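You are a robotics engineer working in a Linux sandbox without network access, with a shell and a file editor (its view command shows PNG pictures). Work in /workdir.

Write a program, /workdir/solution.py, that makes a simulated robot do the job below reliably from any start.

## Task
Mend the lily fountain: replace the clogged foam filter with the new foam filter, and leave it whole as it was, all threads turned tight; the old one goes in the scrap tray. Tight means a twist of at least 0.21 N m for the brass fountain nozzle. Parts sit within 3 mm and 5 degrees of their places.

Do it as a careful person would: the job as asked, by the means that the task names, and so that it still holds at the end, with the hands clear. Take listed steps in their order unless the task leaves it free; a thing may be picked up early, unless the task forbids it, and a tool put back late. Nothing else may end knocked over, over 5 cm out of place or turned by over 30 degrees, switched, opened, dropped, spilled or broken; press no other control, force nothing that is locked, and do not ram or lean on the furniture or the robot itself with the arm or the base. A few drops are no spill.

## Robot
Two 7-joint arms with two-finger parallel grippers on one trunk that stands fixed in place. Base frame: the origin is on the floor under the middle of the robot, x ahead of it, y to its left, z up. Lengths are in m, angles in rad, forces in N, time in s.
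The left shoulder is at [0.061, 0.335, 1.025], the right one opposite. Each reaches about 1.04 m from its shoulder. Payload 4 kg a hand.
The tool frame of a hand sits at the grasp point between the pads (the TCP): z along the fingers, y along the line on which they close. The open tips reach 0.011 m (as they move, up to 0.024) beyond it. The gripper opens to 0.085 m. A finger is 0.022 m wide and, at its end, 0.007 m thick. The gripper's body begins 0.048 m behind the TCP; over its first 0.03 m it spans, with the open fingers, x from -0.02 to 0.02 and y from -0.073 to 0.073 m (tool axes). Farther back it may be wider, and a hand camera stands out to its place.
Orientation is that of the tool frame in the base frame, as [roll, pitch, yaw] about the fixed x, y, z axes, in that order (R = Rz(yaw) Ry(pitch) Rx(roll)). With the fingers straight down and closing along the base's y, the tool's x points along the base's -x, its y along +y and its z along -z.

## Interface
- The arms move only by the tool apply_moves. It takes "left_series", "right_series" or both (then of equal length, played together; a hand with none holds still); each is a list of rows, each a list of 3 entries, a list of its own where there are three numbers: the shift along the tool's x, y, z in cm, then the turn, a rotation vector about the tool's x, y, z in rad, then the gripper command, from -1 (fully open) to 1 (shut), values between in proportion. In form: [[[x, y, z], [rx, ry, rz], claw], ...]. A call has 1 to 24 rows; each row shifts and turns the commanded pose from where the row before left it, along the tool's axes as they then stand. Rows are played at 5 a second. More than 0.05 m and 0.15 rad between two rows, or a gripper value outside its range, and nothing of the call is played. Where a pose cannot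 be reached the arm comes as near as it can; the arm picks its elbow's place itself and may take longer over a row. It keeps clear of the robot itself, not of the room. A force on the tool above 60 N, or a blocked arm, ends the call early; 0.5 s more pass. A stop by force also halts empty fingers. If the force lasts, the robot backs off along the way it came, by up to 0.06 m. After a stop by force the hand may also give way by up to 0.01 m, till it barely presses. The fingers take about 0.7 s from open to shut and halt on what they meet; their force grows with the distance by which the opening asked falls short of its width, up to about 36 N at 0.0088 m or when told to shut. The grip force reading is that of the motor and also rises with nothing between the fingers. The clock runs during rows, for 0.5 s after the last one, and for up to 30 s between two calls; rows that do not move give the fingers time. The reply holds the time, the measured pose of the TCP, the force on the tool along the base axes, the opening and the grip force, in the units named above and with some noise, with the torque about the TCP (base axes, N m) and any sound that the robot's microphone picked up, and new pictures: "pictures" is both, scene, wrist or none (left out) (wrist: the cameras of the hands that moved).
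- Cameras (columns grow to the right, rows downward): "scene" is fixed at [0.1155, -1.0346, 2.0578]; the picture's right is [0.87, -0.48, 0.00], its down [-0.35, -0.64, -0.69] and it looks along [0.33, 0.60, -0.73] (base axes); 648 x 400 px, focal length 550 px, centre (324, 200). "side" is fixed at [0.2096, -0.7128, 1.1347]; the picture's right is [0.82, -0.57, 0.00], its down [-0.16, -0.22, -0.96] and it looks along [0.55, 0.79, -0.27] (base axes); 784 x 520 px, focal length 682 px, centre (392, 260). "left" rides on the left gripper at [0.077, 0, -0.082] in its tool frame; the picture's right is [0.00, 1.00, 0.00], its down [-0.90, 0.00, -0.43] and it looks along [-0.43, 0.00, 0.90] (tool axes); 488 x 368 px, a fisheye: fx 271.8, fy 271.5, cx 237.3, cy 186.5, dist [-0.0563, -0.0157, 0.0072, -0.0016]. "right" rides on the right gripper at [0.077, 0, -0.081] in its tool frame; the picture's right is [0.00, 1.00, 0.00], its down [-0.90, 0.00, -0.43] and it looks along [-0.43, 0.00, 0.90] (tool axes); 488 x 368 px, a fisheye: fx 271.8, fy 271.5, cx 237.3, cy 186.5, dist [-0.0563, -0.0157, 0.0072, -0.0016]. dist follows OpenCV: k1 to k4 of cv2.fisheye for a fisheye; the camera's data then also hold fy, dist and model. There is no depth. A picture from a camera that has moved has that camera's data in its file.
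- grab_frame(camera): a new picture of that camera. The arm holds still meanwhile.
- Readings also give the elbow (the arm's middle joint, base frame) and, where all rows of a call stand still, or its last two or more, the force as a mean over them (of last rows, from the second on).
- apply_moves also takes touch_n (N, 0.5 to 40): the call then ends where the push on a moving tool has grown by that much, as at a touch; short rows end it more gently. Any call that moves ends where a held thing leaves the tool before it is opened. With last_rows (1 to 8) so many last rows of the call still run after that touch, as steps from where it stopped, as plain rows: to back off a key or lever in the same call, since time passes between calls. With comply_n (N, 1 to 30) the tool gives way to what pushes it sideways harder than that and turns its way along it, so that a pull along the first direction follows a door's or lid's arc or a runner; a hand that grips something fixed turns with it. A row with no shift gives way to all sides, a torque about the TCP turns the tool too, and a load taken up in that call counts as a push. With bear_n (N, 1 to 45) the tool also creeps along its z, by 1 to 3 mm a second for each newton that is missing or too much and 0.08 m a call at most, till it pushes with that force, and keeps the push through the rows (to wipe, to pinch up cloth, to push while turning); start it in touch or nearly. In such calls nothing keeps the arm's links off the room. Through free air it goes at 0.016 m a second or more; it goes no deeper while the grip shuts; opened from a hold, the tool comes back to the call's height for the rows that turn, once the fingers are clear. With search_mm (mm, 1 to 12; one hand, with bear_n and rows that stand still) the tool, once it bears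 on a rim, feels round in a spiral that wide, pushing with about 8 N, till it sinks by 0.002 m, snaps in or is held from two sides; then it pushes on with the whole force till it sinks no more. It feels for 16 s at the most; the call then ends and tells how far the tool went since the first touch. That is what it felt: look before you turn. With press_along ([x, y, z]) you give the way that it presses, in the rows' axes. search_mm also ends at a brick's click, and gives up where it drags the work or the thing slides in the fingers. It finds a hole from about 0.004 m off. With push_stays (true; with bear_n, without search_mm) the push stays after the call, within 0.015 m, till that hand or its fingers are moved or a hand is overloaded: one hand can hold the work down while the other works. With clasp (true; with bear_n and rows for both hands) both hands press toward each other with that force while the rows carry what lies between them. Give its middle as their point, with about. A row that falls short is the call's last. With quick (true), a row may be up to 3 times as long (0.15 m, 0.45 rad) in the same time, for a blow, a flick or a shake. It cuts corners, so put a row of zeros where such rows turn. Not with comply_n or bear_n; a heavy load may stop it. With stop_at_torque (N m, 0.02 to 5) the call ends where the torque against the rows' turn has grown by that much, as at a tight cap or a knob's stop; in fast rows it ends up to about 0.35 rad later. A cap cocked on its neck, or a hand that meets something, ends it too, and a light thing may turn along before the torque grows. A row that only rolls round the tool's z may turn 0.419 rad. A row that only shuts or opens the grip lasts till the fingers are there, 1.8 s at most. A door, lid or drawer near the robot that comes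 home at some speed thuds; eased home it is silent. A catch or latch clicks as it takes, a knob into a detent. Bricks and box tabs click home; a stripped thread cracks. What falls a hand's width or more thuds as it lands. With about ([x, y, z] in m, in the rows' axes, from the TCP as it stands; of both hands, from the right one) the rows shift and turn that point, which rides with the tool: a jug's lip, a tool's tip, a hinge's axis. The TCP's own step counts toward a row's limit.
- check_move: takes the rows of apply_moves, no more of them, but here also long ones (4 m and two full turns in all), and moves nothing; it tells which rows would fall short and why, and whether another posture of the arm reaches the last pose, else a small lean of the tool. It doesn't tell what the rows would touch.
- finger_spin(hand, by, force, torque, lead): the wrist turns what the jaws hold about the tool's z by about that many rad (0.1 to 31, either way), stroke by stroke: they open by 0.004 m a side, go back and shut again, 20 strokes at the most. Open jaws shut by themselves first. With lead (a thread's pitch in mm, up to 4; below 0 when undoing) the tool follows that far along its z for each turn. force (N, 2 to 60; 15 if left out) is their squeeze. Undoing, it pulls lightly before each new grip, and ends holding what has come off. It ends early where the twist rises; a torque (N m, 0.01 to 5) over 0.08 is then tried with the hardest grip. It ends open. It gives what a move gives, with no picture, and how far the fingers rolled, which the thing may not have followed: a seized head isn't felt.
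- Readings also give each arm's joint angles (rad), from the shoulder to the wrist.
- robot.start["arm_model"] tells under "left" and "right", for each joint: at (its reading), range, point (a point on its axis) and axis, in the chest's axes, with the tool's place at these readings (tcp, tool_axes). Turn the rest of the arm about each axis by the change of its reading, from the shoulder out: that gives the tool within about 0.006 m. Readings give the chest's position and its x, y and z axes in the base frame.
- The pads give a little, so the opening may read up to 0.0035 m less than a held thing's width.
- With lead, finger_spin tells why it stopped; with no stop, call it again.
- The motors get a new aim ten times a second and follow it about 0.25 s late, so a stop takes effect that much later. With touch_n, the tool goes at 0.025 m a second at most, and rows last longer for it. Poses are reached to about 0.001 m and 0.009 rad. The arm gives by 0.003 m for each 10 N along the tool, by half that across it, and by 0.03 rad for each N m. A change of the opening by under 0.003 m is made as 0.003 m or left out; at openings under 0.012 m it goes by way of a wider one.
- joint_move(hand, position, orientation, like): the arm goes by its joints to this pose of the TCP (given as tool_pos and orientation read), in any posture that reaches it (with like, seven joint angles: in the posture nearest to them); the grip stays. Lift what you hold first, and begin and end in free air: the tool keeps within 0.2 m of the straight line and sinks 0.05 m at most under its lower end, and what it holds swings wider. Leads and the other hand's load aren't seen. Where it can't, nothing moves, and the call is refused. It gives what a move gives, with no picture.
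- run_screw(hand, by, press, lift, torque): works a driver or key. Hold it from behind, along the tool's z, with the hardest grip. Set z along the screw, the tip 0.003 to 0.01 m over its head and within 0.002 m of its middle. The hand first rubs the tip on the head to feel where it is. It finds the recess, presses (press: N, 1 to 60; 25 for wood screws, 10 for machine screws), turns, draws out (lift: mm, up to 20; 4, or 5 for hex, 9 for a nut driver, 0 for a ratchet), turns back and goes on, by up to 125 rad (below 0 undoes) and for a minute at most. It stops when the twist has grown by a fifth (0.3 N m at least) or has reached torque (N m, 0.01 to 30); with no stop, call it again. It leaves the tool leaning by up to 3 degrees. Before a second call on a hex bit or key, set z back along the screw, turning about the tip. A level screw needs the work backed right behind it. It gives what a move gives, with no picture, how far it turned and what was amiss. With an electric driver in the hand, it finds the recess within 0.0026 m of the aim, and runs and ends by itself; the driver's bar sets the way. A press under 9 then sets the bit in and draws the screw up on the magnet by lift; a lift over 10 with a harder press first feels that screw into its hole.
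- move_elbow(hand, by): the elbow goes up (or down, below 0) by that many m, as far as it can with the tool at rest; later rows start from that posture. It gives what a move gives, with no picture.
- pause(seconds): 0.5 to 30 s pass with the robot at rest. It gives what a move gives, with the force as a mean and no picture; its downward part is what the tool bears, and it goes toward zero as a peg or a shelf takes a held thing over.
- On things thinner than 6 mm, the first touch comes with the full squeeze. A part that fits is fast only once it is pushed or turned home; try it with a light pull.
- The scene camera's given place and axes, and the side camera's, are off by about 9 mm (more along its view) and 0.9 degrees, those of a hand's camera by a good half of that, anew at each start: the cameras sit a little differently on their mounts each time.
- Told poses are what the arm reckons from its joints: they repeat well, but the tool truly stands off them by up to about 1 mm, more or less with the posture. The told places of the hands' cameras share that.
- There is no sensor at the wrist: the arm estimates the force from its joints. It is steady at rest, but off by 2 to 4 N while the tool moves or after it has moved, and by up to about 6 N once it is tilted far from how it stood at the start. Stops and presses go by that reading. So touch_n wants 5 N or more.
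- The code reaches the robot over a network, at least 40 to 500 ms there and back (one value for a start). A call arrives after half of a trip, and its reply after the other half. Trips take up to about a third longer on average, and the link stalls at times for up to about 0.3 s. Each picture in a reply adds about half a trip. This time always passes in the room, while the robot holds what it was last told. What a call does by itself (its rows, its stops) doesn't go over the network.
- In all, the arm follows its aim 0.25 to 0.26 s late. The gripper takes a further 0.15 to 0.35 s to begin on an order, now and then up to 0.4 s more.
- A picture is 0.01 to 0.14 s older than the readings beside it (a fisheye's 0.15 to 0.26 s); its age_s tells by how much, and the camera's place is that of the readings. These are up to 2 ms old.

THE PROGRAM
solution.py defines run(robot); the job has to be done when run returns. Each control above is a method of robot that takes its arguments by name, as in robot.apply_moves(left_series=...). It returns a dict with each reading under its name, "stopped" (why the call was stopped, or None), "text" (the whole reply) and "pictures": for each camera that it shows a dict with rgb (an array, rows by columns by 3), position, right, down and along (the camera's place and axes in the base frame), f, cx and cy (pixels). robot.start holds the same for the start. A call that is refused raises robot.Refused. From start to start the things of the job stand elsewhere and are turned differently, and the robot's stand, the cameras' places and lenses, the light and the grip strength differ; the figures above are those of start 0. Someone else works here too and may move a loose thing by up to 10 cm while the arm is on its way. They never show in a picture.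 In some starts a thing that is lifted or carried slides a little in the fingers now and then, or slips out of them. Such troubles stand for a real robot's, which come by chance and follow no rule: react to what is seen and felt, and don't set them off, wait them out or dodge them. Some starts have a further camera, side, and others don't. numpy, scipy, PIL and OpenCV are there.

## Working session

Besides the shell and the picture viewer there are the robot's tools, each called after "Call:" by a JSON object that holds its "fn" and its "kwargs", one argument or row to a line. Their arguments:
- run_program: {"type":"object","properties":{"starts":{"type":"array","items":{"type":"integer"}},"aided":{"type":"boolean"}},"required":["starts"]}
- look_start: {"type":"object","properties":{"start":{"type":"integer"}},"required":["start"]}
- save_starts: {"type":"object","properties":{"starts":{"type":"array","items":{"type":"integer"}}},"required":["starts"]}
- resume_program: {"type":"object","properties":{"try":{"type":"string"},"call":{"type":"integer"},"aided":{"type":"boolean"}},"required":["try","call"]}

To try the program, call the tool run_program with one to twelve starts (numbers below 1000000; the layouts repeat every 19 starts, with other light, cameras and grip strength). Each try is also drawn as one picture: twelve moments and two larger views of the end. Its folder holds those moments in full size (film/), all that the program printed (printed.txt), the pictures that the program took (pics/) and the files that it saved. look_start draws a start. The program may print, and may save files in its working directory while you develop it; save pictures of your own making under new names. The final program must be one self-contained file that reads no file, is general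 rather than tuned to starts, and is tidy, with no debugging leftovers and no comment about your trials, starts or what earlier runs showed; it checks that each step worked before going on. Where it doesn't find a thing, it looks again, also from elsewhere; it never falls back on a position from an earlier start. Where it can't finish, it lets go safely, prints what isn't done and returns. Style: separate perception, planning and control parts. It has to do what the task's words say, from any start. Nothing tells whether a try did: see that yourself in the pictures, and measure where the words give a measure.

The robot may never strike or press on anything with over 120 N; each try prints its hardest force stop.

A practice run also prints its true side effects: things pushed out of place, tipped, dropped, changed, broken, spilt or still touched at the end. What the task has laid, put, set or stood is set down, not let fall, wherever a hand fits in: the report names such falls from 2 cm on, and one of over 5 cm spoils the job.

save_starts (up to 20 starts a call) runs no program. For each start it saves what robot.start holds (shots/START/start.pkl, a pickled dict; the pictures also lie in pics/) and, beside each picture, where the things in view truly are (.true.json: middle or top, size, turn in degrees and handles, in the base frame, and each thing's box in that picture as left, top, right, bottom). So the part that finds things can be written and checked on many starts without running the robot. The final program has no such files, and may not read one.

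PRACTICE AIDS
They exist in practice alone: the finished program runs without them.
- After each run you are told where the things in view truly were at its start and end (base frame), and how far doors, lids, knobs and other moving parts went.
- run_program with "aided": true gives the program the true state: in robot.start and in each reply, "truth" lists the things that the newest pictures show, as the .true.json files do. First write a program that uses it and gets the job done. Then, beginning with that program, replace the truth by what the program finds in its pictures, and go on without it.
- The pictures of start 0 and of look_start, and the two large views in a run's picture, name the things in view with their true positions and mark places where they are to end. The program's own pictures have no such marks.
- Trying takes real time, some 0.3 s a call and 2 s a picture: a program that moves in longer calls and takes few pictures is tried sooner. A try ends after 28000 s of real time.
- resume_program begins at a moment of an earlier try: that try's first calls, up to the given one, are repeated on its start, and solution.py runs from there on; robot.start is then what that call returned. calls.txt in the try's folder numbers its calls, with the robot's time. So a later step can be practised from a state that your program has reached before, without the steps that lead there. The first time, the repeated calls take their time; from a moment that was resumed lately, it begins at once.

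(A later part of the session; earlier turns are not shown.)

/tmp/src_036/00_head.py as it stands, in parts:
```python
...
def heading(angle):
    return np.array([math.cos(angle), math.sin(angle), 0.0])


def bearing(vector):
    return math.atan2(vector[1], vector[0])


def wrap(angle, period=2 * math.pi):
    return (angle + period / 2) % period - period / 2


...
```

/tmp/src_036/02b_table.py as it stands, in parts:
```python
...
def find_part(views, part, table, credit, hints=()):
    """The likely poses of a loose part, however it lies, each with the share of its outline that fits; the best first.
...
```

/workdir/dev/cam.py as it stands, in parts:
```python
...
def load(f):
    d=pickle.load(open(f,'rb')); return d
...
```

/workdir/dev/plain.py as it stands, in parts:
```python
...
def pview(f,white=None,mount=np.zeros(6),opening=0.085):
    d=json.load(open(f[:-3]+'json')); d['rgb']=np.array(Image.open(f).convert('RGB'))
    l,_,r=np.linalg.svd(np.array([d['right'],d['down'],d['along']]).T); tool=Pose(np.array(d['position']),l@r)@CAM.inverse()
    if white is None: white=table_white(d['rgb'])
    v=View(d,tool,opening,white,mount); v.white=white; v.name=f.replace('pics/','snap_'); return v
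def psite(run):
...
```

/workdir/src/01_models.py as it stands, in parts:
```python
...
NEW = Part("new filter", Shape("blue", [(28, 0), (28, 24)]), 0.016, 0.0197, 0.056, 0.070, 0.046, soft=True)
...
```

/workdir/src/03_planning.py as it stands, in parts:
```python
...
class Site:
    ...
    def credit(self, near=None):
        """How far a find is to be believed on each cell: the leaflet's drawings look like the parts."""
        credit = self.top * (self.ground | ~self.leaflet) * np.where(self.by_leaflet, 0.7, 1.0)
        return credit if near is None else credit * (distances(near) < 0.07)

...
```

Call:
{"fn": "run_program", "kwargs": {
  "starts": [393,394,395,396,397,398,399,400,401,402,403,404]
}}

```text
start 393: the program ran to its end; ended at 649 s after 367 calls; force stops 0; side effects: none; picture: runs/038_start393/film.png
truly, at the start (base frame, m): fountain basin middle [0.599, 0.169, 0.826], turned -83.0 degrees; new foam filter middle [0.557, 0.448, 0.752], turned -46.0 degrees; pump cover middle [0.599, 0.169, 0.785], turned -83.0 degrees; large lily dish middle [0.599, 0.169, 0.836], turned -83.0 degrees; small lily dish middle [0.599, 0.169, 0.879], turned -83.0 degrees; brass fountain nozzle middle [0.599, 0.169, 0.916], turned -83.0 degrees; scrap top [0.61, -0.077, 0.744], turned -74.0 degrees
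truly, at the end (base frame, m): fountain basin middle [0.598, 0.169, 0.826], turned -83.0 degrees; new foam filter middle [0.597, 0.169, 0.768], turned -75.0 degrees; pump cover middle [0.598, 0.169, 0.785], turned -83.0 degrees; large lily dish middle [0.598, 0.169, 0.836], turned -83.0 degrees; small lily dish middle [0.599, 0.169, 0.879], turned -83.0 degrees; brass fountain nozzle middle [0.598, 0.169, 0.916], turned 44.0 degrees; clogged foam filter middle [0.61, -0.076, 0.756], turned -103.0 degrees; scrap top [0.61, -0.077, 0.744], turned -74.0 degrees; scrap tray middle [0.61, -0.077, 0.751], turned -74.0 degrees
The fountain is mended and the clogged filter is in the scrap tray.

start 394: the program ran to its end; ended at 559 s after 322 calls; force stops 0; side effects: ff filter is still touched; picture: runs/038_start394/film.png
truly, at the start (base frame, m): fountain basin middle [0.58, 0.045, 0.826], turned -109.0 degrees; new foam filter middle [0.654, 0.25, 0.752], turned -17.0 degrees; pump cover middle [0.58, 0.045, 0.785], turned -109.0 degrees; large lily dish middle [0.58, 0.045, 0.836], turned -109.0 degrees; small lily dish middle [0.58, 0.045, 0.879], turned -109.0 degrees; brass fountain nozzle middle [0.58, 0.045, 0.916], turned -109.0 degrees; scrap top [0.581, -0.184, 0.744], turned -88.0 degrees; scrap tray middle [0.581, -0.184, 0.751], turned -88.0 degrees
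truly, at the end (base frame, m): fountain basin middle [0.58, 0.045, 0.826], turned -109.0 degrees; new foam filter middle [0.444, -0.118, 1.062], turned -64.0 degrees; pump cover middle [0.479, -0.3, 0.769], turned -136.0 degrees; large lily dish middle [0.579, 0.4, 0.762], turned -72.0 degrees; small lily dish middle [0.699, -0.1, 0.76], turned -100.0 degrees; brass fountain nozzle middle [0.501, 0.282, 0.757], turned 99.0 degrees; clogged foam filter middle [0.577, -0.183, 0.756], turned -124.0 degrees; scrap top [0.581, -0.184, 0.744], turned -88.0 degrees; scrap tray middle [0.581, -0.184, 0.751], turned -88.0 degrees
Trying again: the new filter doesn't sit right.
Trying again: there is no room for the new filter.
Trying again: there is no room for the new filter.
Trying again: there is no room for the new filter.
Trying again: there is no room for the new filter.
The work had to stop: there is no room for the new filter.
Withdrawing the hand had to stop: there is no room for the new filter.
Not done: the new filter isn't on the fountain; the pump cover isn't on the fountain; the large dish isn't on the fountain; the small dish isn't on the fountain; the nozzle isn't on the fountain; the nozzle isn't screwed tight.

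start 395: the program ran to its end; ended at 701 s after 393 calls; force stops 0; side effects: none; picture: runs/038_start395/film.png
truly, at the start (base frame, m): fountain basin middle [0.571, 0.136, 0.826], turned -116.0 degrees; new foam filter middle [0.659, 0.346, 0.752], turned -113.0 degrees; pump cover middle [0.571, 0.136, 0.785], turned -116.0 degrees; large lily dish middle [0.571, 0.136, 0.836], turned -116.0 degrees; small lily dish middle [0.571, 0.136, 0.879], turned -116.0 degrees; brass fountain nozzle middle [0.571, 0.136, 0.916], turned -116.0 degrees; scrap top [0.491, -0.091, 0.744], turned -93.0 degrees; scrap tray middle [0.491, -0.091, 0.751], turned -93.0 degrees
truly, at the end (base frame, m): fountain basin middle [0.571, 0.135, 0.826], turned -116.0 degrees; new foam filter middle [0.571, 0.136, 0.768], turned -133.0 degrees; pump cover middle [0.57, 0.136, 0.785], turned -116.0 degrees; large lily dish middle [0.571, 0.136, 0.836], turned -115.0 degrees; small lily dish middle [0.571, 0.136, 0.879], turned -114.0 degrees; brass fountain nozzle middle [0.571, 0.135, 0.916], turned -16.0 degrees; clogged foam filter middle [0.49, -0.092, 0.756], turned -139.0 degrees; scrap top [0.491, -0.091, 0.744], turned -93.0 degrees; scrap tray middle [0.491, -0.091, 0.751], turned -93.0 degrees
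The fountain is mended and the clogged filter is in the scrap tray.

start 396: the program ran to its end; ended at 902 s after 563 calls; force stops 0; side effects: none; picture: runs/038_start396/film.png
truly, at the start (base frame, m): fountain basin middle [0.499, 0.042, 0.826], turned -81.0 degrees; new foam filter middle [0.445, 0.299, 0.752], turned 89.0 degrees; pump cover middle [0.499, 0.042, 0.785], turned -81.0 degrees; large lily dish middle [0.499, 0.042, 0.836], turned -81.0 degrees; small lily dish middle [0.499, 0.042, 0.879], turned -81.0 degrees; brass fountain nozzle middle [0.499, 0.042, 0.916], turned -81.0 degrees; scrap top [0.533, -0.21, 0.744], turned -119.0 degrees; scrap tray middle [0.533, -0.21, 0.751], turned -119.0 degrees
truly, at the end (base frame, m): fountain basin middle [0.499, 0.042, 0.826], turned -81.0 degrees; new foam filter middle [0.498, 0.042, 0.768], turned 37.0 degrees; pump cover middle [0.498, 0.042, 0.785], turned -81.0 degrees; large lily dish middle [0.499, 0.042, 0.836], turned -78.0 degrees; small lily dish middle [0.499, 0.042, 0.879], turned -81.0 degrees; brass fountain nozzle middle [0.499, 0.042, 0.916], turned 7.0 degrees; clogged foam filter middle [0.53, -0.21, 0.756], turned -97.0 degrees; scrap top [0.532, -0.21, 0.744], turned -119.0 degrees; lily fountain leaflet middle [0.75, 0.031, 0.873], turned -89.0 degrees
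The small dish has slipped out of the fingers.
The nozzle has slipped out of the fingers.
Trying again: something is in the way of the hand.
The nozzle has slipped out of the fingers.
The fountain is mended and the clogged filter is in the scrap tray.

start 397: the program ran to its end; ended at 665 s after 421 calls; force stops 0; side effects: none; picture: runs/038_start397/film.png
truly, at the start (base frame, m): fountain basin middle [0.576, 0.163, 0.826], turned -97.0 degrees; new foam filter middle [0.442, 0.367, 0.752], turned 77.0 degrees; pump cover middle [0.576, 0.163, 0.785], turned -97.0 degrees; large lily dish middle [0.576, 0.163, 0.836], turned -97.0 degrees; small lily dish middle [0.576, 0.163, 0.879], turned -97.0 degrees; brass fountain nozzle middle [0.576, 0.163, 0.916], turned -97.0 degrees; scrap top [0.516, -0.084, 0.744], turned -117.0 degrees; scrap tray middle [0.516, -0.084, 0.751], turned -117.0 degrees
truly, at the end (base frame, m): fountain basin middle [0.576, 0.163, 0.826], turned -97.0 degrees; new foam filter middle [0.575, 0.163, 0.768], turned 23.0 degrees; pump cover middle [0.575, 0.162, 0.785], turned -96.0 degrees; large lily dish middle [0.576, 0.162, 0.836], turned -98.0 degrees; small lily dish middle [0.576, 0.162, 0.879], turned -98.0 degrees; brass fountain nozzle middle [0.576, 0.163, 0.916], turned 9.0 degrees; clogged foam filter middle [0.513, -0.083, 0.756], turned -122.0 degrees; scrap top [0.516, -0.084, 0.744], turned -117.0 degrees; scrap tray middle [0.516, -0.084, 0.751], turned -117.0 degrees
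The fountain is mended and the clogged filter is in the scrap tray.

start 398: the program ran to its end; ended at 710 s after 421 calls; force stops 0; side effects: none; picture: runs/038_start398/film.png
truly, at the start (base frame, m): fountain basin middle [0.56, 0.198, 0.826], turned -52.0 degrees; new foam filter middle [0.608, 0.439, 0.752], turned -14.0 degrees; pump cover middle [0.56, 0.198, 0.785], turned -52.0 degrees; large lily dish middle [0.56, 0.198, 0.836], turned -52.0 degrees; small lily dish middle [0.56, 0.198, 0.879], turned -52.0 degrees; brass fountain nozzle middle [0.56, 0.198, 0.916], turned -52.0 degrees; scrap top [0.455, -0.061, 0.744], turned -63.0 degrees; scrap tray middle [0.455, -0.061, 0.751], turned -63.0 degrees
truly, at the end (base frame, m): fountain basin middle [0.559, 0.197, 0.826], turned -52.0 degrees; new foam filter middle [0.559, 0.197, 0.768], turned -37.0 degrees; pump cover middle [0.56, 0.197, 0.785], turned -51.0 degrees; large lily dish middle [0.56, 0.197, 0.836], turned -52.0 degrees; small lily dish middle [0.559, 0.197, 0.879], turned -52.0 degrees; brass fountain nozzle middle [0.559, 0.197, 0.916], turned 30.0 degrees; clogged foam filter middle [0.453, -0.06, 0.756], turned -82.0 degrees; scrap top [0.455, -0.061, 0.744], turned -63.0 degrees; scrap tray middle [0.455, -0.061, 0.751], turned -63.0 degrees
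Trying again: the fingers don't get round the pump cover.
The fountain is mended and the clogged filter is in the scrap tray.

start 399: the program ran to its end; ended at 562 s after 352 calls; force stops 0; side effects: none; picture: runs/038_start399/film.png
truly, at the start (base frame, m): fountain basin middle [0.623, -0.029, 0.826], turned -83.0 degrees; new foam filter middle [0.694, 0.31, 0.752], turned -90.0 degrees; pump cover middle [0.623, -0.029, 0.785], turned -83.0 degrees; large lily dish middle [0.623, -0.029, 0.836], turned -83.0 degrees; small lily dish middle [0.623, -0.029, 0.879], turned -83.0 degrees; brass fountain nozzle middle [0.623, -0.029, 0.916], turned -83.0 degrees; scrap top [0.722, -0.259, 0.744], turned -58.0 degrees
truly, at the end (base frame, m): fountain basin middle [0.623, -0.029, 0.826], turned -83.0 degrees; new foam filter middle [0.622, -0.029, 0.768], turned -118.0 degrees; pump cover middle [0.624, -0.028, 0.785], turned -83.0 degrees; large lily dish middle [0.623, -0.029, 0.836], turned -83.0 degrees; small lily dish middle [0.623, -0.029, 0.879], turned -83.0 degrees; brass fountain nozzle middle [0.623, -0.029, 0.916], turned -55.0 degrees; clogged foam filter middle [0.721, -0.26, 0.756], turned -92.0 degrees; scrap top [0.722, -0.259, 0.744], turned -58.0 degrees
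The fountain is mended and the clogged filter is in the scrap tray.

start 400: the program ran to its end; ended at 659 s after 378 calls; force stops 0; side effects: none; picture: runs/038_start400/film.png
truly, at the start (base frame, m): fountain basin middle [0.634, 0.16, 0.826], turned -126.0 degrees; new foam filter middle [0.676, 0.371, 0.752], turned 122.0 degrees; pump cover middle [0.634, 0.16, 0.785], turned -126.0 degrees; large lily dish middle [0.634, 0.16, 0.836], turned -126.0 degrees; small lily dish middle [0.634, 0.16, 0.879], turned -126.0 degrees; brass fountain nozzle middle [0.634, 0.16, 0.916], turned -126.0 degrees; scrap top [0.611, -0.083, 0.744], turned -106.0 degrees; scrap tray middle [0.611, -0.083, 0.751], turned -106.0 degrees
truly, at the end (base frame, m): fountain basin middle [0.634, 0.16, 0.826], turned -126.0 degrees; new foam filter middle [0.633, 0.16, 0.768], turned 102.0 degrees; pump cover middle [0.633, 0.159, 0.785], turned -126.0 degrees; large lily dish middle [0.634, 0.16, 0.836], turned -126.0 degrees; small lily dish middle [0.633, 0.16, 0.879], turned -127.0 degrees; brass fountain nozzle middle [0.634, 0.16, 0.916], turned 44.0 degrees; clogged foam filter middle [0.613, -0.081, 0.756], turned -146.0 degrees; scrap top [0.611, -0.083, 0.744], turned -106.0 degrees; scrap tray middle [0.611, -0.083, 0.751], turned -106.0 degrees
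The fountain is mended and the clogged filter is in the scrap tray.

start 401: the program ran to its end; ended at 766 s after 360 calls; force stops 0; side effects: none; picture: runs/038_start401/film.png
truly, at the start (base frame, m): fountain basin middle [0.732, 0.145, 0.826], turned -88.0 degrees; new foam filter middle [0.564, 0.367, 0.752], turned 5.0 degrees; pump cover middle [0.732, 0.145, 0.785], turned -88.0 degrees; large lily dish middle [0.732, 0.145, 0.836], turned -88.0 degrees; small lily dish middle [0.732, 0.145, 0.879], turned -88.0 degrees; brass fountain nozzle middle [0.732, 0.145, 0.916], turned -88.0 degrees; scrap top [0.738, -0.08, 0.744], turned -92.0 degrees; scrap tray middle [0.738, -0.08, 0.751], turned -92.0 degrees
truly, at the end (base frame, m): fountain basin middle [0.732, 0.145, 0.826], turned -88.0 degrees; new foam filter middle [0.732, 0.145, 0.768], turned -10.0 degrees; pump cover middle [0.732, 0.145, 0.785], turned -89.0 degrees; large lily dish middle [0.732, 0.144, 0.836], turned -88.0 degrees; small lily dish middle [0.732, 0.144, 0.879], turned -88.0 degrees; brass fountain nozzle middle [0.732, 0.145, 0.916], turned 33.0 degrees; clogged foam filter middle [0.737, -0.081, 0.756], turned -104.0 degrees; scrap top [0.738, -0.08, 0.744], turned -92.0 degrees
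The fountain is mended and the clogged filter is in the scrap tray.

start 402: the program ran to its end; ended at 612 s after 350 calls; force stops 0; side effects: none; picture: runs/038_start402/film.png
truly, at the start (base frame, m): fountain basin middle [0.712, 0.135, 0.826], turned -60.0 degrees; new foam filter middle [0.707, 0.409, 0.752], turned -63.0 degrees; pump cover middle [0.712, 0.135, 0.785], turned -60.0 degrees; large lily dish middle [0.712, 0.135, 0.836], turned -60.0 degrees; small lily dish middle [0.712, 0.135, 0.879], turned -60.0 degrees; brass fountain nozzle middle [0.712, 0.135, 0.916], turned -60.0 degrees; scrap top [0.794, -0.12, 0.744], turned -127.0 degrees
truly, at the end (base frame, m): fountain basin middle [0.712, 0.135, 0.826], turned -60.0 degrees; new foam filter middle [0.711, 0.135, 0.768], turned -94.0 degrees; pump cover middle [0.711, 0.134, 0.785], turned -62.0 degrees; large lily dish middle [0.712, 0.135, 0.836], turned -61.0 degrees; small lily dish middle [0.711, 0.135, 0.879], turned -61.0 degrees; brass fountain nozzle middle [0.712, 0.135, 0.916], turned -33.0 degrees; clogged foam filter middle [0.796, -0.119, 0.756], turned -76.0 degrees; scrap top [0.794, -0.12, 0.744], turned -127.0 degrees
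The fountain is mended and the clogged filter is in the scrap tray.

start 403: the program ran to its end; ended at 666 s after 399 calls; force stops 0; side effects: none; picture: runs/038_start403/film.png
truly, at the start (base frame, m): fountain basin middle [0.579, 0.007, 0.826], turned -86.0 degrees; new foam filter middle [0.464, 0.182, 0.752], turned -88.0 degrees; pump cover middle [0.579, 0.007, 0.785], turned -86.0 degrees; large lily dish middle [0.579, 0.007, 0.836], turned -86.0 degrees; small lily dish middle [0.579, 0.007, 0.879], turned -86.0 degrees; brass fountain nozzle middle [0.579, 0.007, 0.916], turned -86.0 degrees; scrap top [0.576, -0.213, 0.744], turned -92.0 degrees; scrap tray middle [0.576, -0.213, 0.751], turned -92.0 degrees
truly, at the end (base frame, m): fountain basin middle [0.579, 0.007, 0.826], turned -86.0 degrees; new foam filter middle [0.579, 0.007, 0.768], turned -112.0 degrees; pump cover middle [0.579, 0.006, 0.785], turned -85.0 degrees; large lily dish middle [0.579, 0.007, 0.836], turned -85.0 degrees; small lily dish middle [0.579, 0.007, 0.879], turned -86.0 degrees; brass fountain nozzle middle [0.579, 0.007, 0.916], turned 94.0 degrees; clogged foam filter middle [0.574, -0.212, 0.756], turned -99.0 degrees; scrap top [0.576, -0.213, 0.744], turned -92.0 degrees
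The fountain is mended and the clogged filter is in the scrap tray.

start 404: the program ran to its end; ended at 654 s after 378 calls; force stops 0; side effects: none; picture: runs/038_start404/film.png
truly, at the start (base frame, m): fountain basin middle [0.562, 0.024, 0.826], turned -127.0 degrees; new foam filter middle [0.563, 0.263, 0.752], turned -62.0 degrees; pump cover middle [0.562, 0.024, 0.785], turned -127.0 degrees; large lily dish middle [0.562, 0.024, 0.836], turned -127.0 degrees; small lily dish middle [0.562, 0.024, 0.879], turned -127.0 degrees; brass fountain nozzle middle [0.562, 0.024, 0.916], turned -127.0 degrees; scrap top [0.661, -0.262, 0.744], turned -81.0 degrees; scrap tray middle [0.661, -0.262, 0.751], turned -81.0 degrees
truly, at the end (base frame, m): fountain basin middle [0.562, 0.025, 0.826], turned -127.0 degrees; new foam filter middle [0.562, 0.025, 0.768], turned -85.0 degrees; pump cover middle [0.561, 0.025, 0.785], turned -128.0 degrees; large lily dish middle [0.562, 0.025, 0.836], turned -127.0 degrees; small lily dish middle [0.561, 0.025, 0.879], turned -127.0 degrees; brass fountain nozzle middle [0.562, 0.025, 0.916], turned 48.0 degrees; clogged foam filter middle [0.661, -0.263, 0.756], turned -140.0 degrees; scrap top [0.661, -0.262, 0.744], turned -81.0 degrees
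The fountain is mended and the clogged filter is in the scrap tray.
```

View /workdir/runs/038_start394/film.png

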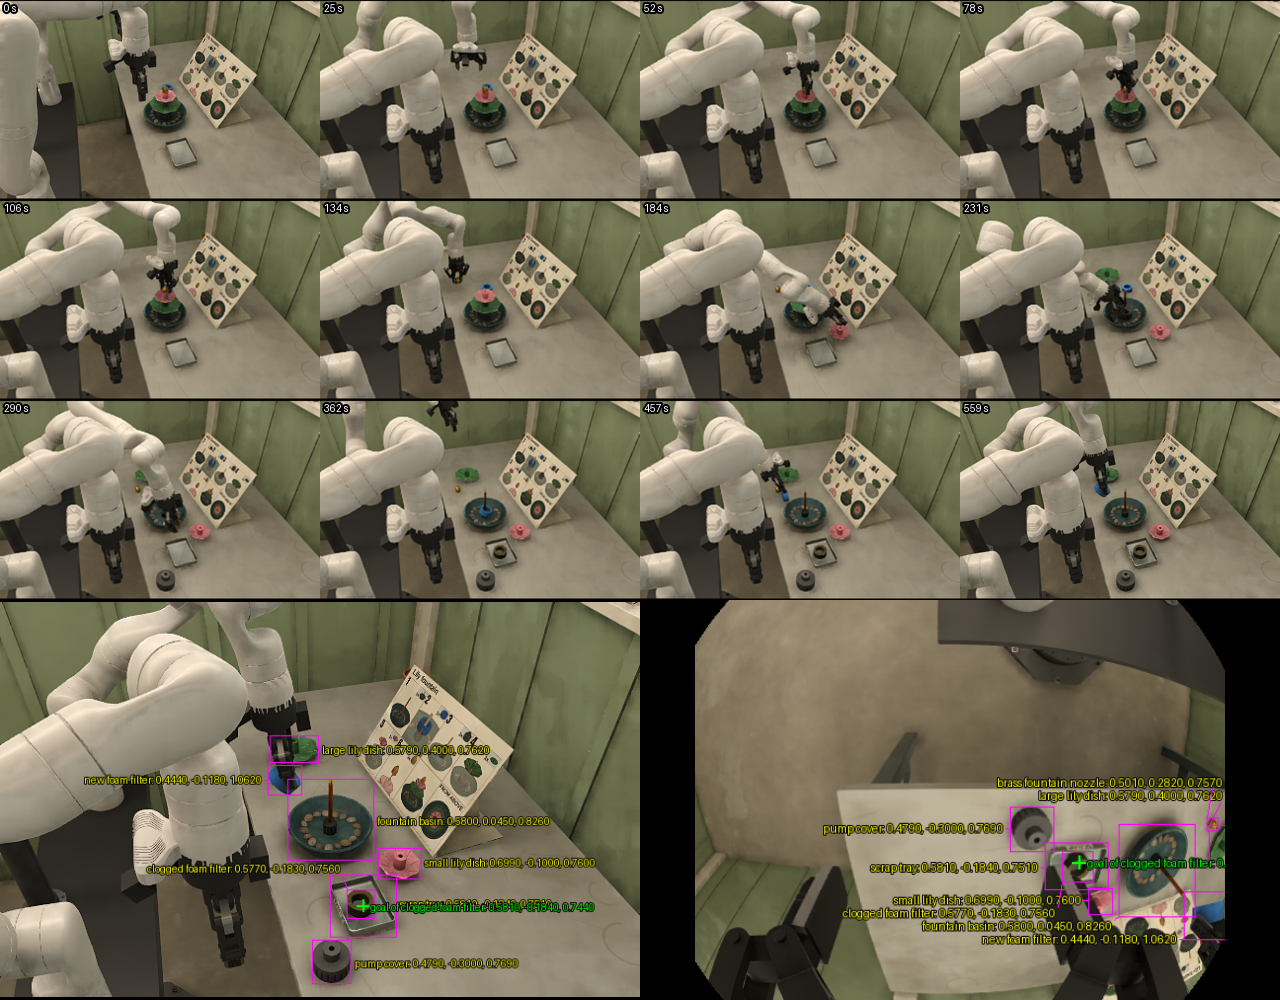

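```bash
cd /workdir; cp solution.py good_038.py; python3 - <<'E'
import glob, json, numpy as np, os
fs=sorted(glob.glob('runs/038_start394/pics/*_left.png'), key=lambda f:int(os.path.basename(f).split('_')[0]))
for f in fs:
    j=json.load(open(f[:-4]+'.json')); n=int(os.path.basename(f).split('_')[0])
    if n>195: print(n, np.round(j['position'],2), end=' | ')
E
echo; grep -n grab_frame runs/038_start394/calls.txt | tail -52 | awk '{printf "%s@%s ", $1,$2}'; sed -n 1,204p src/04_control.py
```

```text
198 [0.47 0.05 0.95] | 202 [ 0.46 -0.14  0.98] | 204 [ 0.46 -0.14  0.98] | 207 [ 0.48 -0.15  0.84] | 213 [ 0.47 -0.15  0.84] | 217 [ 0.46 -0.14  0.98] | 221 [0.54 0.21 0.83] | 225 [0.54 0.21 0.77] | 230 [0.54 0.21 0.79] | 233 [0.47 0.05 0.95] | 236 [0.47 0.05 0.95] | 249 [0.47 0.05 0.85] | 252 [0.47 0.05 0.85] | 256 [0.41 0.34 1.15] | 259 [0.4  0.12 1.16] | 262 [ 0.36 -0.11  1.15] | 265 [0.42 0.34 1.15] | 269 [0.4  0.12 1.16] | 272 [ 0.36 -0.11  1.15] | 275 [0.5  0.17 1.04] | 278 [ 0.51 -0.04  0.98] | 281 [0.57 0.04 1.01] | 286 [ 0.63 -0.01  1.  ] | 290 [0.47 0.06 0.86] | 294 [0.47 0.05 0.8 ] | 300 [0.47 0.06 0.95] | 304 [0.54 0.2  0.94] | 310 [0.54 0.2  0.94] | 315 [0.52 0.2  0.95] | 319 [0.52 0.2  0.89] | 323 [0.52 0.2  0.9 ] | 328 [0.42 0.34 1.15] | 331 [0.4  0.12 1.16] | 334 [ 0.36 -0.11  1.15] | 338 [0.42 0.34 1.15] | 342 [0.4  0.12 1.16] | 345 [ 0.36 -0.1   1.15] | 349 [0.42 0.34 1.15] | 352 [0.4  0.12 1.16] | 356 [ 0.36 -0.11  1.15] | 360 [0.42 0.34 1.15] | 363 [0.4  0.12 1.16] | 366 [ 0.36 -0.11  1.15] | 
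124:124@211.6 130:130@220.2 134:134@227.7 139:139@234.5 143:143@243.8 146:146@250.6 152:152@258.9 156:156@266.8 159:159@270.0 166:166@286.0 169:169@291.7 171:171@293.1 174:174@296.6 180:180@304.6 183:183@307.8 187:187@315.6 191:191@321.1 195:195@325.2 198:198@331.2 201:201@333.9 213:213@353.1 216:216@356.9 219:219@363.2 222:222@367.3 225:225@371.4 228:228@378.6 231:231@382.9 234:234@387.0 237:237@393.7 240:240@398.2 243:243@401.5 247:247@409.2 251:251@419.9 255:255@425.4 260:260@436.5 264:264@446.6 270:270@455.1 274:274@459.4 278:278@464.9 282:282@469.5 286:286@481.7 289:289@486.7 292:292@491.5 296:296@504.5 299:299@509.4 302:302@514.2 306:306@527.1 309:309@531.8 312:312@536.7 316:316@549.4 319:319@554.1 322:322@559.1 
# ------------------------------------------------------------------------------------ control

READY = Hand(np.array([0.46, 0.12, 1.09]), 0.0, 0.1)
READY_JOINTS = [0.1, 0.4, -0.5, 1.35, 0.2, 1.4, 2.5]
RIGHT_HAND_ASIDE = np.array([0.30, -0.45, 1.12])
OVERVIEWS = [Hand(p, outward(p) + swing, 0.15) for p, swing in
             ((np.array([0.50, 0.36, 1.08]), 0.2), (np.array([0.49, 0.12, 1.09]), 0.45), (np.array([0.45, -0.12, 1.08]), 0.7))]
WOUND = 2.7    # how far the last joint is turned either way in a stroke on the thread
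MOST_ROWS = 24
SLIPPED, TWISTED = "left the tool", "rose to the torque"    # how the robot words these two stops


def rows_between(start, goal, claw, step):
    """Rows for apply_moves that lead straight from one pose to another."""
    turn = rotvec(start.R.T @ goal.R)
    count = max(1, math.ceil(max(norm(goal.p - start.p) / step, norm(turn) / 0.13)))
    return [[((start.R @ rot(turn * k / count)).T @ (goal.p - start.p) * 100 / count).tolist(), (turn / count).tolist(), claw]
            for k in range(count)]


def tool_pose(reading, side):
    return Pose(np.array(reading[side + "_tool_pos"]), Rotation.from_euler("xyz", reading[side + "_orientation"]).as_matrix())


class Arm:
    """The left arm. Moves return why they were stopped, if they were, and raise Lost if the held part slips out."""

    def __init__(self, robot):
        self.robot, self.reading, self.claw = robot, robot.start, -1.0

    @property
    def pose(self):
        return tool_pose(self.reading, "left")

    @property
    def opening(self):
        return self.reading["left_gripper_width"]

    @property
    def feels_load(self):
        return self.reading["left_grip_force"] > 0.7 and self.opening > 0.004

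    @property
    def joints(self):
        return self.reading["left_joint angles"]

    @property
    def hand(self):
        pose, joints = self.pose, self.joints
        wound = outward(pose.p) + 2.6 - joints[6] - joints[4] * math.cos(joints[5])
        azimuth = wound + wrap(bearing(pose.R[:, 1]) - math.pi / 2 - wound)
        return Hand(pose.p, azimuth, math.atan2(pose.R[:, 2] @ heading(azimuth), -pose.R[2, 2]))

    def note(self, reply):
        self.reading, stopped = reply, reply["stopped"] or ""
        if SLIPPED in stopped and not self.feels_load:
            raise Lost("the part has left the fingers")
        return stopped

    def play(self, rows, **options):
        for first in range(0, len(rows), MOST_ROWS):
            stopped = self.note(self.robot.apply_moves(left_series=rows[first:first + MOST_ROWS], **options))
            if stopped:
                return stopped
        return ""

    def wait(self, seconds):
        self.note(self.robot.pause(seconds=seconds))

    def follow(self, hands, step=0.035, **options):
        poses = [self.pose] + [hand.pose for hand in hands]
        return self.play([row for a, b in zip(poses, poses[1:]) for row in rows_between(a, b, self.claw, step)], **options)

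    def shift(self, vector, step=0.02, **options):
        return self.play(rows_between(self.pose, self.pose.moved(vector), self.claw, step), **options)

    def is_at(self, hand, distance=0.006, angle=0.05):
        return norm(self.pose.p - hand.p) < distance and norm(rotvec(self.pose.R.T @ hand.pose.R)) < angle

    def creep(self, hand):
        """Goes to a pose close to things; it draws back up from an unforeseen touch."""
        if self.follow([hand], step=0.015, touch_n=12):
            self.shift(HOVER)
            raise Failure("something is in the way of the hand")

    def settle(self, hand):
        """Goes to a pose close by and works off what the arm falls short of it."""
        for _ in range(5):
            if self.is_at(hand, 0.0006, 0.008):
                break
            self.creep(self.hand.toward(hand, 0.8) if self.is_at(hand, 0.002) else hand)
        if not self.is_at(hand, 0.003):
            raise Failure("the hand doesn't get to its place")

    def lower(self, height, force, step=0.004):
        """Goes straight down to this height of the TCP, or to a touch before it."""
        return self.shift((height - self.pose.p[2]) * UP, step, touch_n=force)

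    def lift(self, height, force, step=0.004):
        """Goes straight up to this height of the TCP. Returns False where something holds it back."""
        self.shift((height - self.pose.p[2]) * UP, step, touch_n=force)
        return self.pose.p[2] > height - 0.002

    def feel_for_hole(self):
        self.play([[[0, 0, 0], [0, 0, 0], self.claw]] * 4, bear_n=6, search_mm=4, press_along=(self.pose.R.T @ -UP).tolist())

    def grip(self, opening):
        claw = float(np.clip(1 - 2 * opening / FULL_OPENING, -1, 1))
        if claw != self.claw:
            self.claw = claw
            self.play([[[0, 0, 0], [0, 0, 0], claw]])

    def roll(self, angle, lead=0.0, step=0.41, **options):
        """Turns about the tool's z and follows a thread of this lead."""
        count = max(1, math.ceil(abs(angle) / step))
        return self.play([[[0, 0, 100 * lead * angle / count / (2 * math.pi)], [0, 0, angle / count], self.claw]] * count, **options)

    def wind(self, reading, **options):
        return self.roll(reading - self.joints[6], **options)

    def spin(self, **options):
        self.claw = None    # finger_spin works the fingers by itself
        return self.note(self.robot.finger_spin(hand="left", **options))

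    def unwind(self):
        """Draws the hand up and back, and brings the arm into its usual posture from there.

        The higher the elbow and the nearer the hand, the less the hand swings out on that way.
        """
        hand = self.hand
        self.follow([hand.moved(max(min(READY.p[2], ceiling(hand)) - hand.p[2], 0.0) * UP)])
        orientation = Rotation.from_matrix(READY.pose.R).as_euler("xyz").tolist()
        for reach, turn in ((0.45, 0.0), (0.38, 0.0), (0.33, 0.0), (0.40, 0.4)):
            self.follow([replace(hand, p=flat(SHOULDER) + reach * heading(outward(hand.p) + turn) + READY.p[2] * UP)])
            with suppress(self.robot.Refused):
                self.note(self.robot.move_elbow(hand="left", by=0.1))
            with suppress(self.robot.Refused):
                self.note(self.robot.joint_move(hand="left", position=READY.p.tolist(), orientation=orientation, like=READY_JOINTS))
                return
        raise Failure("the arm doesn't get back into its usual posture")

    def move_other_aside(self):
        pose = tool_pose(self.reading, "right")
        self.note(self.robot.apply_moves(right_series=rows_between(pose, Pose(RIGHT_HAND_ASIDE, pose.R), -1.0, 0.045)))


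class Worker:
    """Looks at things, carries them and sets them down, and keeps the site up to date."""

    def __init__(self, robot):
        self.robot, self.arm = robot, Arm(robot)
        self.mount, self.white, self.site = np.zeros(6), None, None
        self.part = self.held = None    # the part in the fingers and its pose in the tool frame
        self.bias = None                # where the camera sees the held part, from where it is
        self.inspected = None           # the part that has been seen from all round since the last grip

    # Moving about

    def body(self):
        return loaded_points(self.part, self.held) if self.part else hand_points(round(self.arm.opening, 3))

    def travel(self, goal):
        """Goes to a pose over whatever is in the way; by way of the usual posture if the joints run out."""
        arm = self.arm
        for _ in range(3):
            way = route(self.site, arm.hand, goal, self.body(), 0.015 if self.part else 0.025)
            stopped = arm.follow(straightened(way), step=0.02 if self.part else 0.03) if way else ""
            if way and arm.is_at(goal):
                return
            if self.part and SLIPPED in stopped:
                self.check_load()
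                continue
            arm.unwind()
            if "force" in stopped:
                raise Failure("the hand has met something on its way")
        raise Failure("the arm doesn't reach its goal")

    # Looking

    def look(self):
        self.arm.wait(0.5)
        picture = self.robot.grab_frame(camera="left")["pictures"]["left"]
        if self.white is None:
            self.white = table_white(picture["rgb"])
        return View(picture, self.arm.pose, self.arm.opening, self.white, self.mount)

    def look_past_load(self, view=None):
        view = view or self.look()
        if self.part:
            view.hide((view.tool @ self.held).apply(self.part.shape.points))
        return view

    def look_at(self, target, distance, sights):
        views = []
        for sight in sights:
            hand = viewpoint(self.site, target, distance, sight, self.body())
            if hand is not None:
                self.travel(hand)
                views.append(self.look_past_load())
        return views

    def overview(self, shift=np.zeros(3)):
        views = []
```

```bash
cd /workdir; python3 - <<'E'
import cv2, numpy as np
ims=[]
for n in (221,230,233,236,249,252,278,294,300,304,310,315,319,323,328,331):
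    im=cv2.imread(f'runs/038_start394/pics/{n}_left.png'); cv2.putText(im,str(n),(10,30),0,1,(0,255,255),2); ims.append(cv2.resize(im,None,fx=0.8,fy=0.8,interpolation=cv2.INTER_AREA))
cv2.imwrite('/tmp/v.png', np.vstack([np.hstack(ims[i:i+4]) for i in range(0,16,4)]))
E
sed -n 193,285p runs/038_start394/calls.txt | awk '{printf "%s@%s:%s ", $1,$2,substr($4,1,5)}'
```

```text
193@323.9:apply 194@325.0:pause 195@325.2:grab_ 196@330.0:apply 197@331.1:pause 198@331.2:grab_ 199@332.6:apply 200@333.7:pause 201@333.9:grab_ 202@334.8:apply 203@335.7:apply 204@341.1:apply 205@342.9:apply 206@344.4:apply 207@346.0:apply 208@347.1:apply 209@349.1:apply 210@350.3:apply 211@351.8:apply 212@353.0:pause 213@353.1:grab_ 214@355.7:apply 215@356.8:pause 216@356.9:grab_ 217@361.9:apply 218@363.1:pause 219@363.2:grab_ 220@366.0:apply 221@367.2:pause 222@367.3:grab_ 223@370.1:apply 224@371.2:pause 225@371.4:grab_ 226@377.3:apply 227@378.5:pause 228@378.6:grab_ 229@381.7:apply 230@382.8:pause 231@382.9:grab_ 232@385.7:apply 233@386.9:pause 234@387.0:grab_ 235@392.4:apply 236@393.5:pause 237@393.7:grab_ 238@396.9:apply 239@398.0:pause 240@398.2:grab_ 241@400.2:apply 242@401.3:pause 243@401.5:grab_ 244@407.1:apply 245@407.9:apply 246@409.1:pause 247@409.2:grab_ 248@416.9:apply 249@418.6:apply 250@419.7:pause 251@419.9:grab_ 252@421.8:apply 253@424.1:apply 254@425.2:pause 255@425.4:grab_ 256@427.8:apply 257@433.2:apply 258@435.2:apply 259@436.4:pause 260@436.5:grab_ 261@442.7:apply 262@445.3:apply 263@446.4:pause 264@446.6:grab_ 265@449.3:apply 266@450.8:apply 267@452.4:apply 268@453.9:apply 269@455.0:pause 270@455.1:grab_ 271@456.6:apply 272@458.1:apply 273@459.3:pause 274@459.4:grab_ 275@461.4:apply 276@463.6:apply 277@464.8:pause 278@464.9:grab_ 279@467.2:apply 280@468.2:apply 281@469.4:pause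 282@469.5:grab_ 283@478.2:apply 284@480.4:apply 285@481.5:pause 
```

View /tmp/v.png

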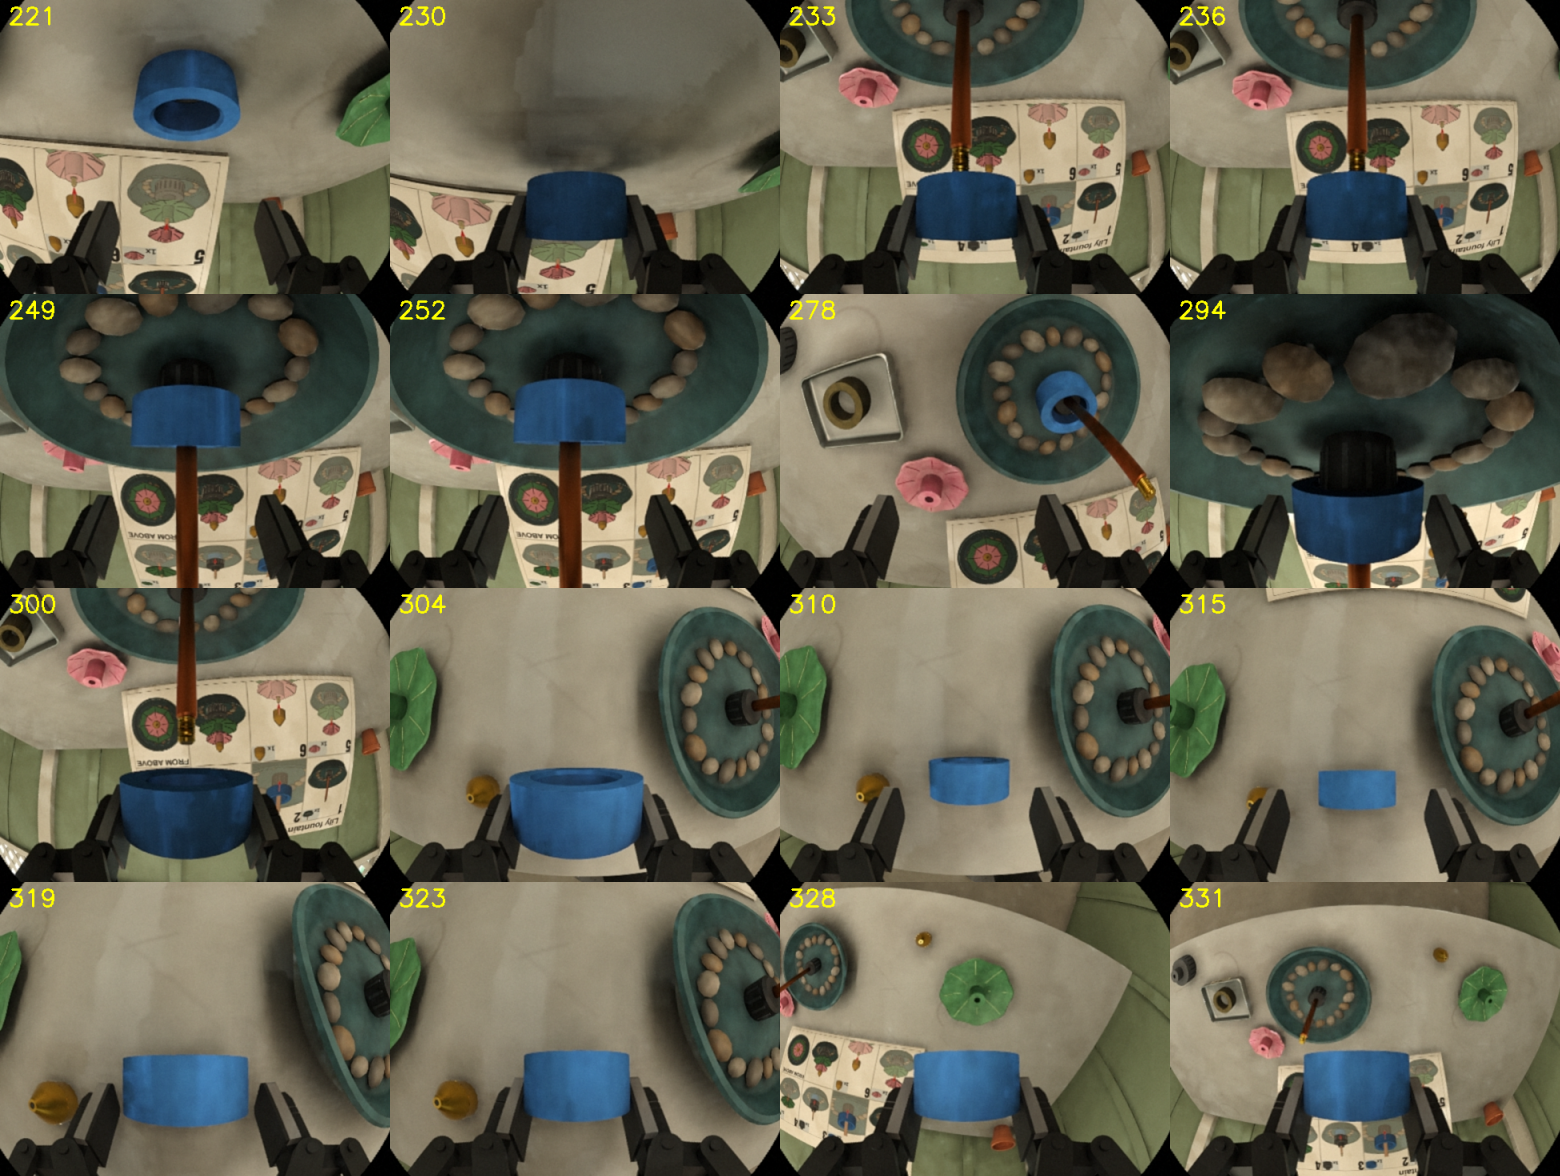

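```bash
cd /workdir; sed -n 95,175p src/02b_table.py; cat > /tmp/q.py <<'E'
exec(open('/workdir/dev/plain.py').read())
run='038_start394'
s,w,mount,F=psite(run)
def V(n,op): return pview(f'/workdir/runs/{run}/pics/{n}_left.png',w,mount,op)
def d(p): return f'p {(p.p*1000).round()} axis {p.R[:,2].round(2).tolist()} lean {math.degrees(p.lean):.0f}'
def H(v):
    az=bearing(v.tool.R[:,1])-math.pi/2; return f'hand {(v.tool.p*1000).round()} az {wrap(az):.2f} tilt {math.atan2(v.tool.R[:,2]@heading(az),-v.tool.R[2,2]):.2f}'
print('foot',s.foot*1000)
for n in (221,225,230,233,236,249,252,290,294,300,304,310,315,319,323): print(n,H(V(n,0.05)))
vs=[V(n,0.07) for n in (275,278,281,286)]
for p,u in find_part(vs,NEW,s.table,s.credit(s.foot))[:3]: print(d(p),round(u,2))
E
python3 /tmp/q.py
```

```text
        if scores.max() > best_score:
            best, best_score = Pose(places[scores.argmax()], rot(turn * UP)), scores.max()
    return best


def likely_middles(views, shape, table, credit):
    """Believable points to which patches of a shape's colour lead, those on which most views agree first."""
    points = crossings(views, shape.colour)
    for view in views:
        points += [view.pose.p + ray * (table + shape.height / 2 - view.pose.p[2]) / ray[2]
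                   for ray in view.patches(shape.colour) if ray[2] < -0.25]
    points = [point for point in points if credit[cell_of(point)] and -0.015 < point[2] - table < 0.21]
    middles = []
    for point in sorted(points, key=lambda point: -sum(norm(point - other) < 0.012 for other in points)):
        if all(norm(point - middle) > 0.018 for middle in middles):
            middles.append(point)
    return middles


def bore_shows(views, shape, pose):
    """How plainly the views show a dark, round bore where this pose has its mouth, from 0 to 1."""
    if shape.mouths is None:
        return 0.0
    around = np.array([heading(k * math.pi / 12) for k in range(24)])
    total = 0.0
    for view in views:
        sight = view.pose.p - pose.p
        facing = pose.R[:, 2] @ sight / norm(sight)
        if not -0.7 < facing < 0.4:
            mouth = shape.mouths[int(facing > 0)] * UP
            inner, outer = sample(view.chroma[2], view.project(pose.apply(mouth + np.array([0.0025 * around, 0.011 * around]))))
            total += ramp(np.log(outer.min() / np.median(inner)), 0.05, 0.3)
    return total / len(views)


def find_part(views, part, table, credit, hints=()):
    """The likely poses of a loose part, however it lies, each with the share of its outline that fits; the best first.

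    That share is scaled by the credit of the part's cell.
    """
    shape, over = part.shape, rot([math.pi, 0, 0])
    turns = [np.eye(3), over] + [rot(lean * math.pi / 4 * heading(k * math.pi / 4)) for lean in (1, 2, 3) for k in range(8)]

    def lowest(pose):
        return pose.apply(shape.points)[:, 2].min() - table

    def merit(result):
        """A squat part's outline is much the same at two leans and either way up, so other signs count too."""
        pose, support = result
        stance = 0.04 * (abs(pose.R[2, 2]) > 0.99) + 0.06 * (pose.R[2, 2] > 0)
        sunk = 20 * min(lowest(pose) + 0.003, 0)
        return support * credit[cell_of(pose.p)] * (1 + 0.6 * bore_shows(views, shape, pose)) + stance + sunk

    def ranked(fits):
        return sorted(((pose, support) for pose, support in fits if credit[cell_of(pose.p)] and -0.008 < lowest(pose) < 0.18),
                      key=merit, reverse=True)

    fits = [fit_lobes(views, shape, hint, 0.005, 0.2) for hint in hints]
    for middle in likely_middles(views, shape, table, credit)[:5]:
        rough = ranked(fit(views, shape, Pose(middle - shape.bulk * turn[:, 2], turn), 0.01, 0.3, spans=(14, 8, 4)) for turn in turns)
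        guesses = [pose for pose, _ in rough[:3]] + [pose @ Pose(2 * shape.bulk * UP, over) for pose, _ in rough[:1]]
        fits += ranked(fit_lobes(views, shape, pose, 0.005, 0.2) for pose in guesses)[:1]
    found = []
    for pose, support in ranked(fits):
        if part in (OLD, NEW) and pose.lean > math.pi / 2:    # a filter's two ends are alike
            pose = pose @ Pose(shape.height * UP, over)
        if all(norm(pose.p - other.p) > 0.05 for other, _ in found):
            found.append((pose, support * credit[cell_of(pose.p)]))
    return found


def find_basin(views, near, reach):
    """The foot of the basin within reach of a point on the table, or None."""
    steps = np.arange(-reach, reach + 1e-6, 0.03)
    fits = [fit(views, BASIN, Pose(near + (x, y, 0)), (0.02, 0.02, 0)) for x in steps for y in steps]
    pose, support = max(fits, key=lambda result: result[1])
    return pose.p if support > 0.25 else None

foot [580.   43.8 739.7]
221 hand [650. 248. 824.] az 0.31 tilt 0.75
225 hand [650. 248. 764.] az 0.30 tilt 0.75
230 hand [651. 248. 779.] az 0.30 tilt 0.75
233 hand [581.  46. 941.] az -0.05 tilt 0.75
236 hand [578.  44. 940.] az -0.06 tilt 0.75
249 hand [577.  44. 840.] az -0.06 tilt 0.75
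252 hand [581.  47. 840.] az -0.06 tilt 0.75
290 hand [582.  43. 856.] az -0.11 tilt 0.78
294 hand [582.  43. 796.] az -0.11 tilt 0.78
300 hand [583.  43. 949.] az -0.11 tilt 0.78
304 hand [510. 199. 833.] az -3.12 tilt -0.46
310 hand [509. 200. 832.] az -3.12 tilt -0.45
315 hand [505. 198. 834.] az -3.11 tilt -0.64
319 hand [505. 197. 774.] az -3.11 tilt -0.65
323 hand [504. 198. 789.] az -3.11 tilt -0.65
p [580.  44. 773.] axis [0.31, -0.03, 0.95] lean 18 0.91
```

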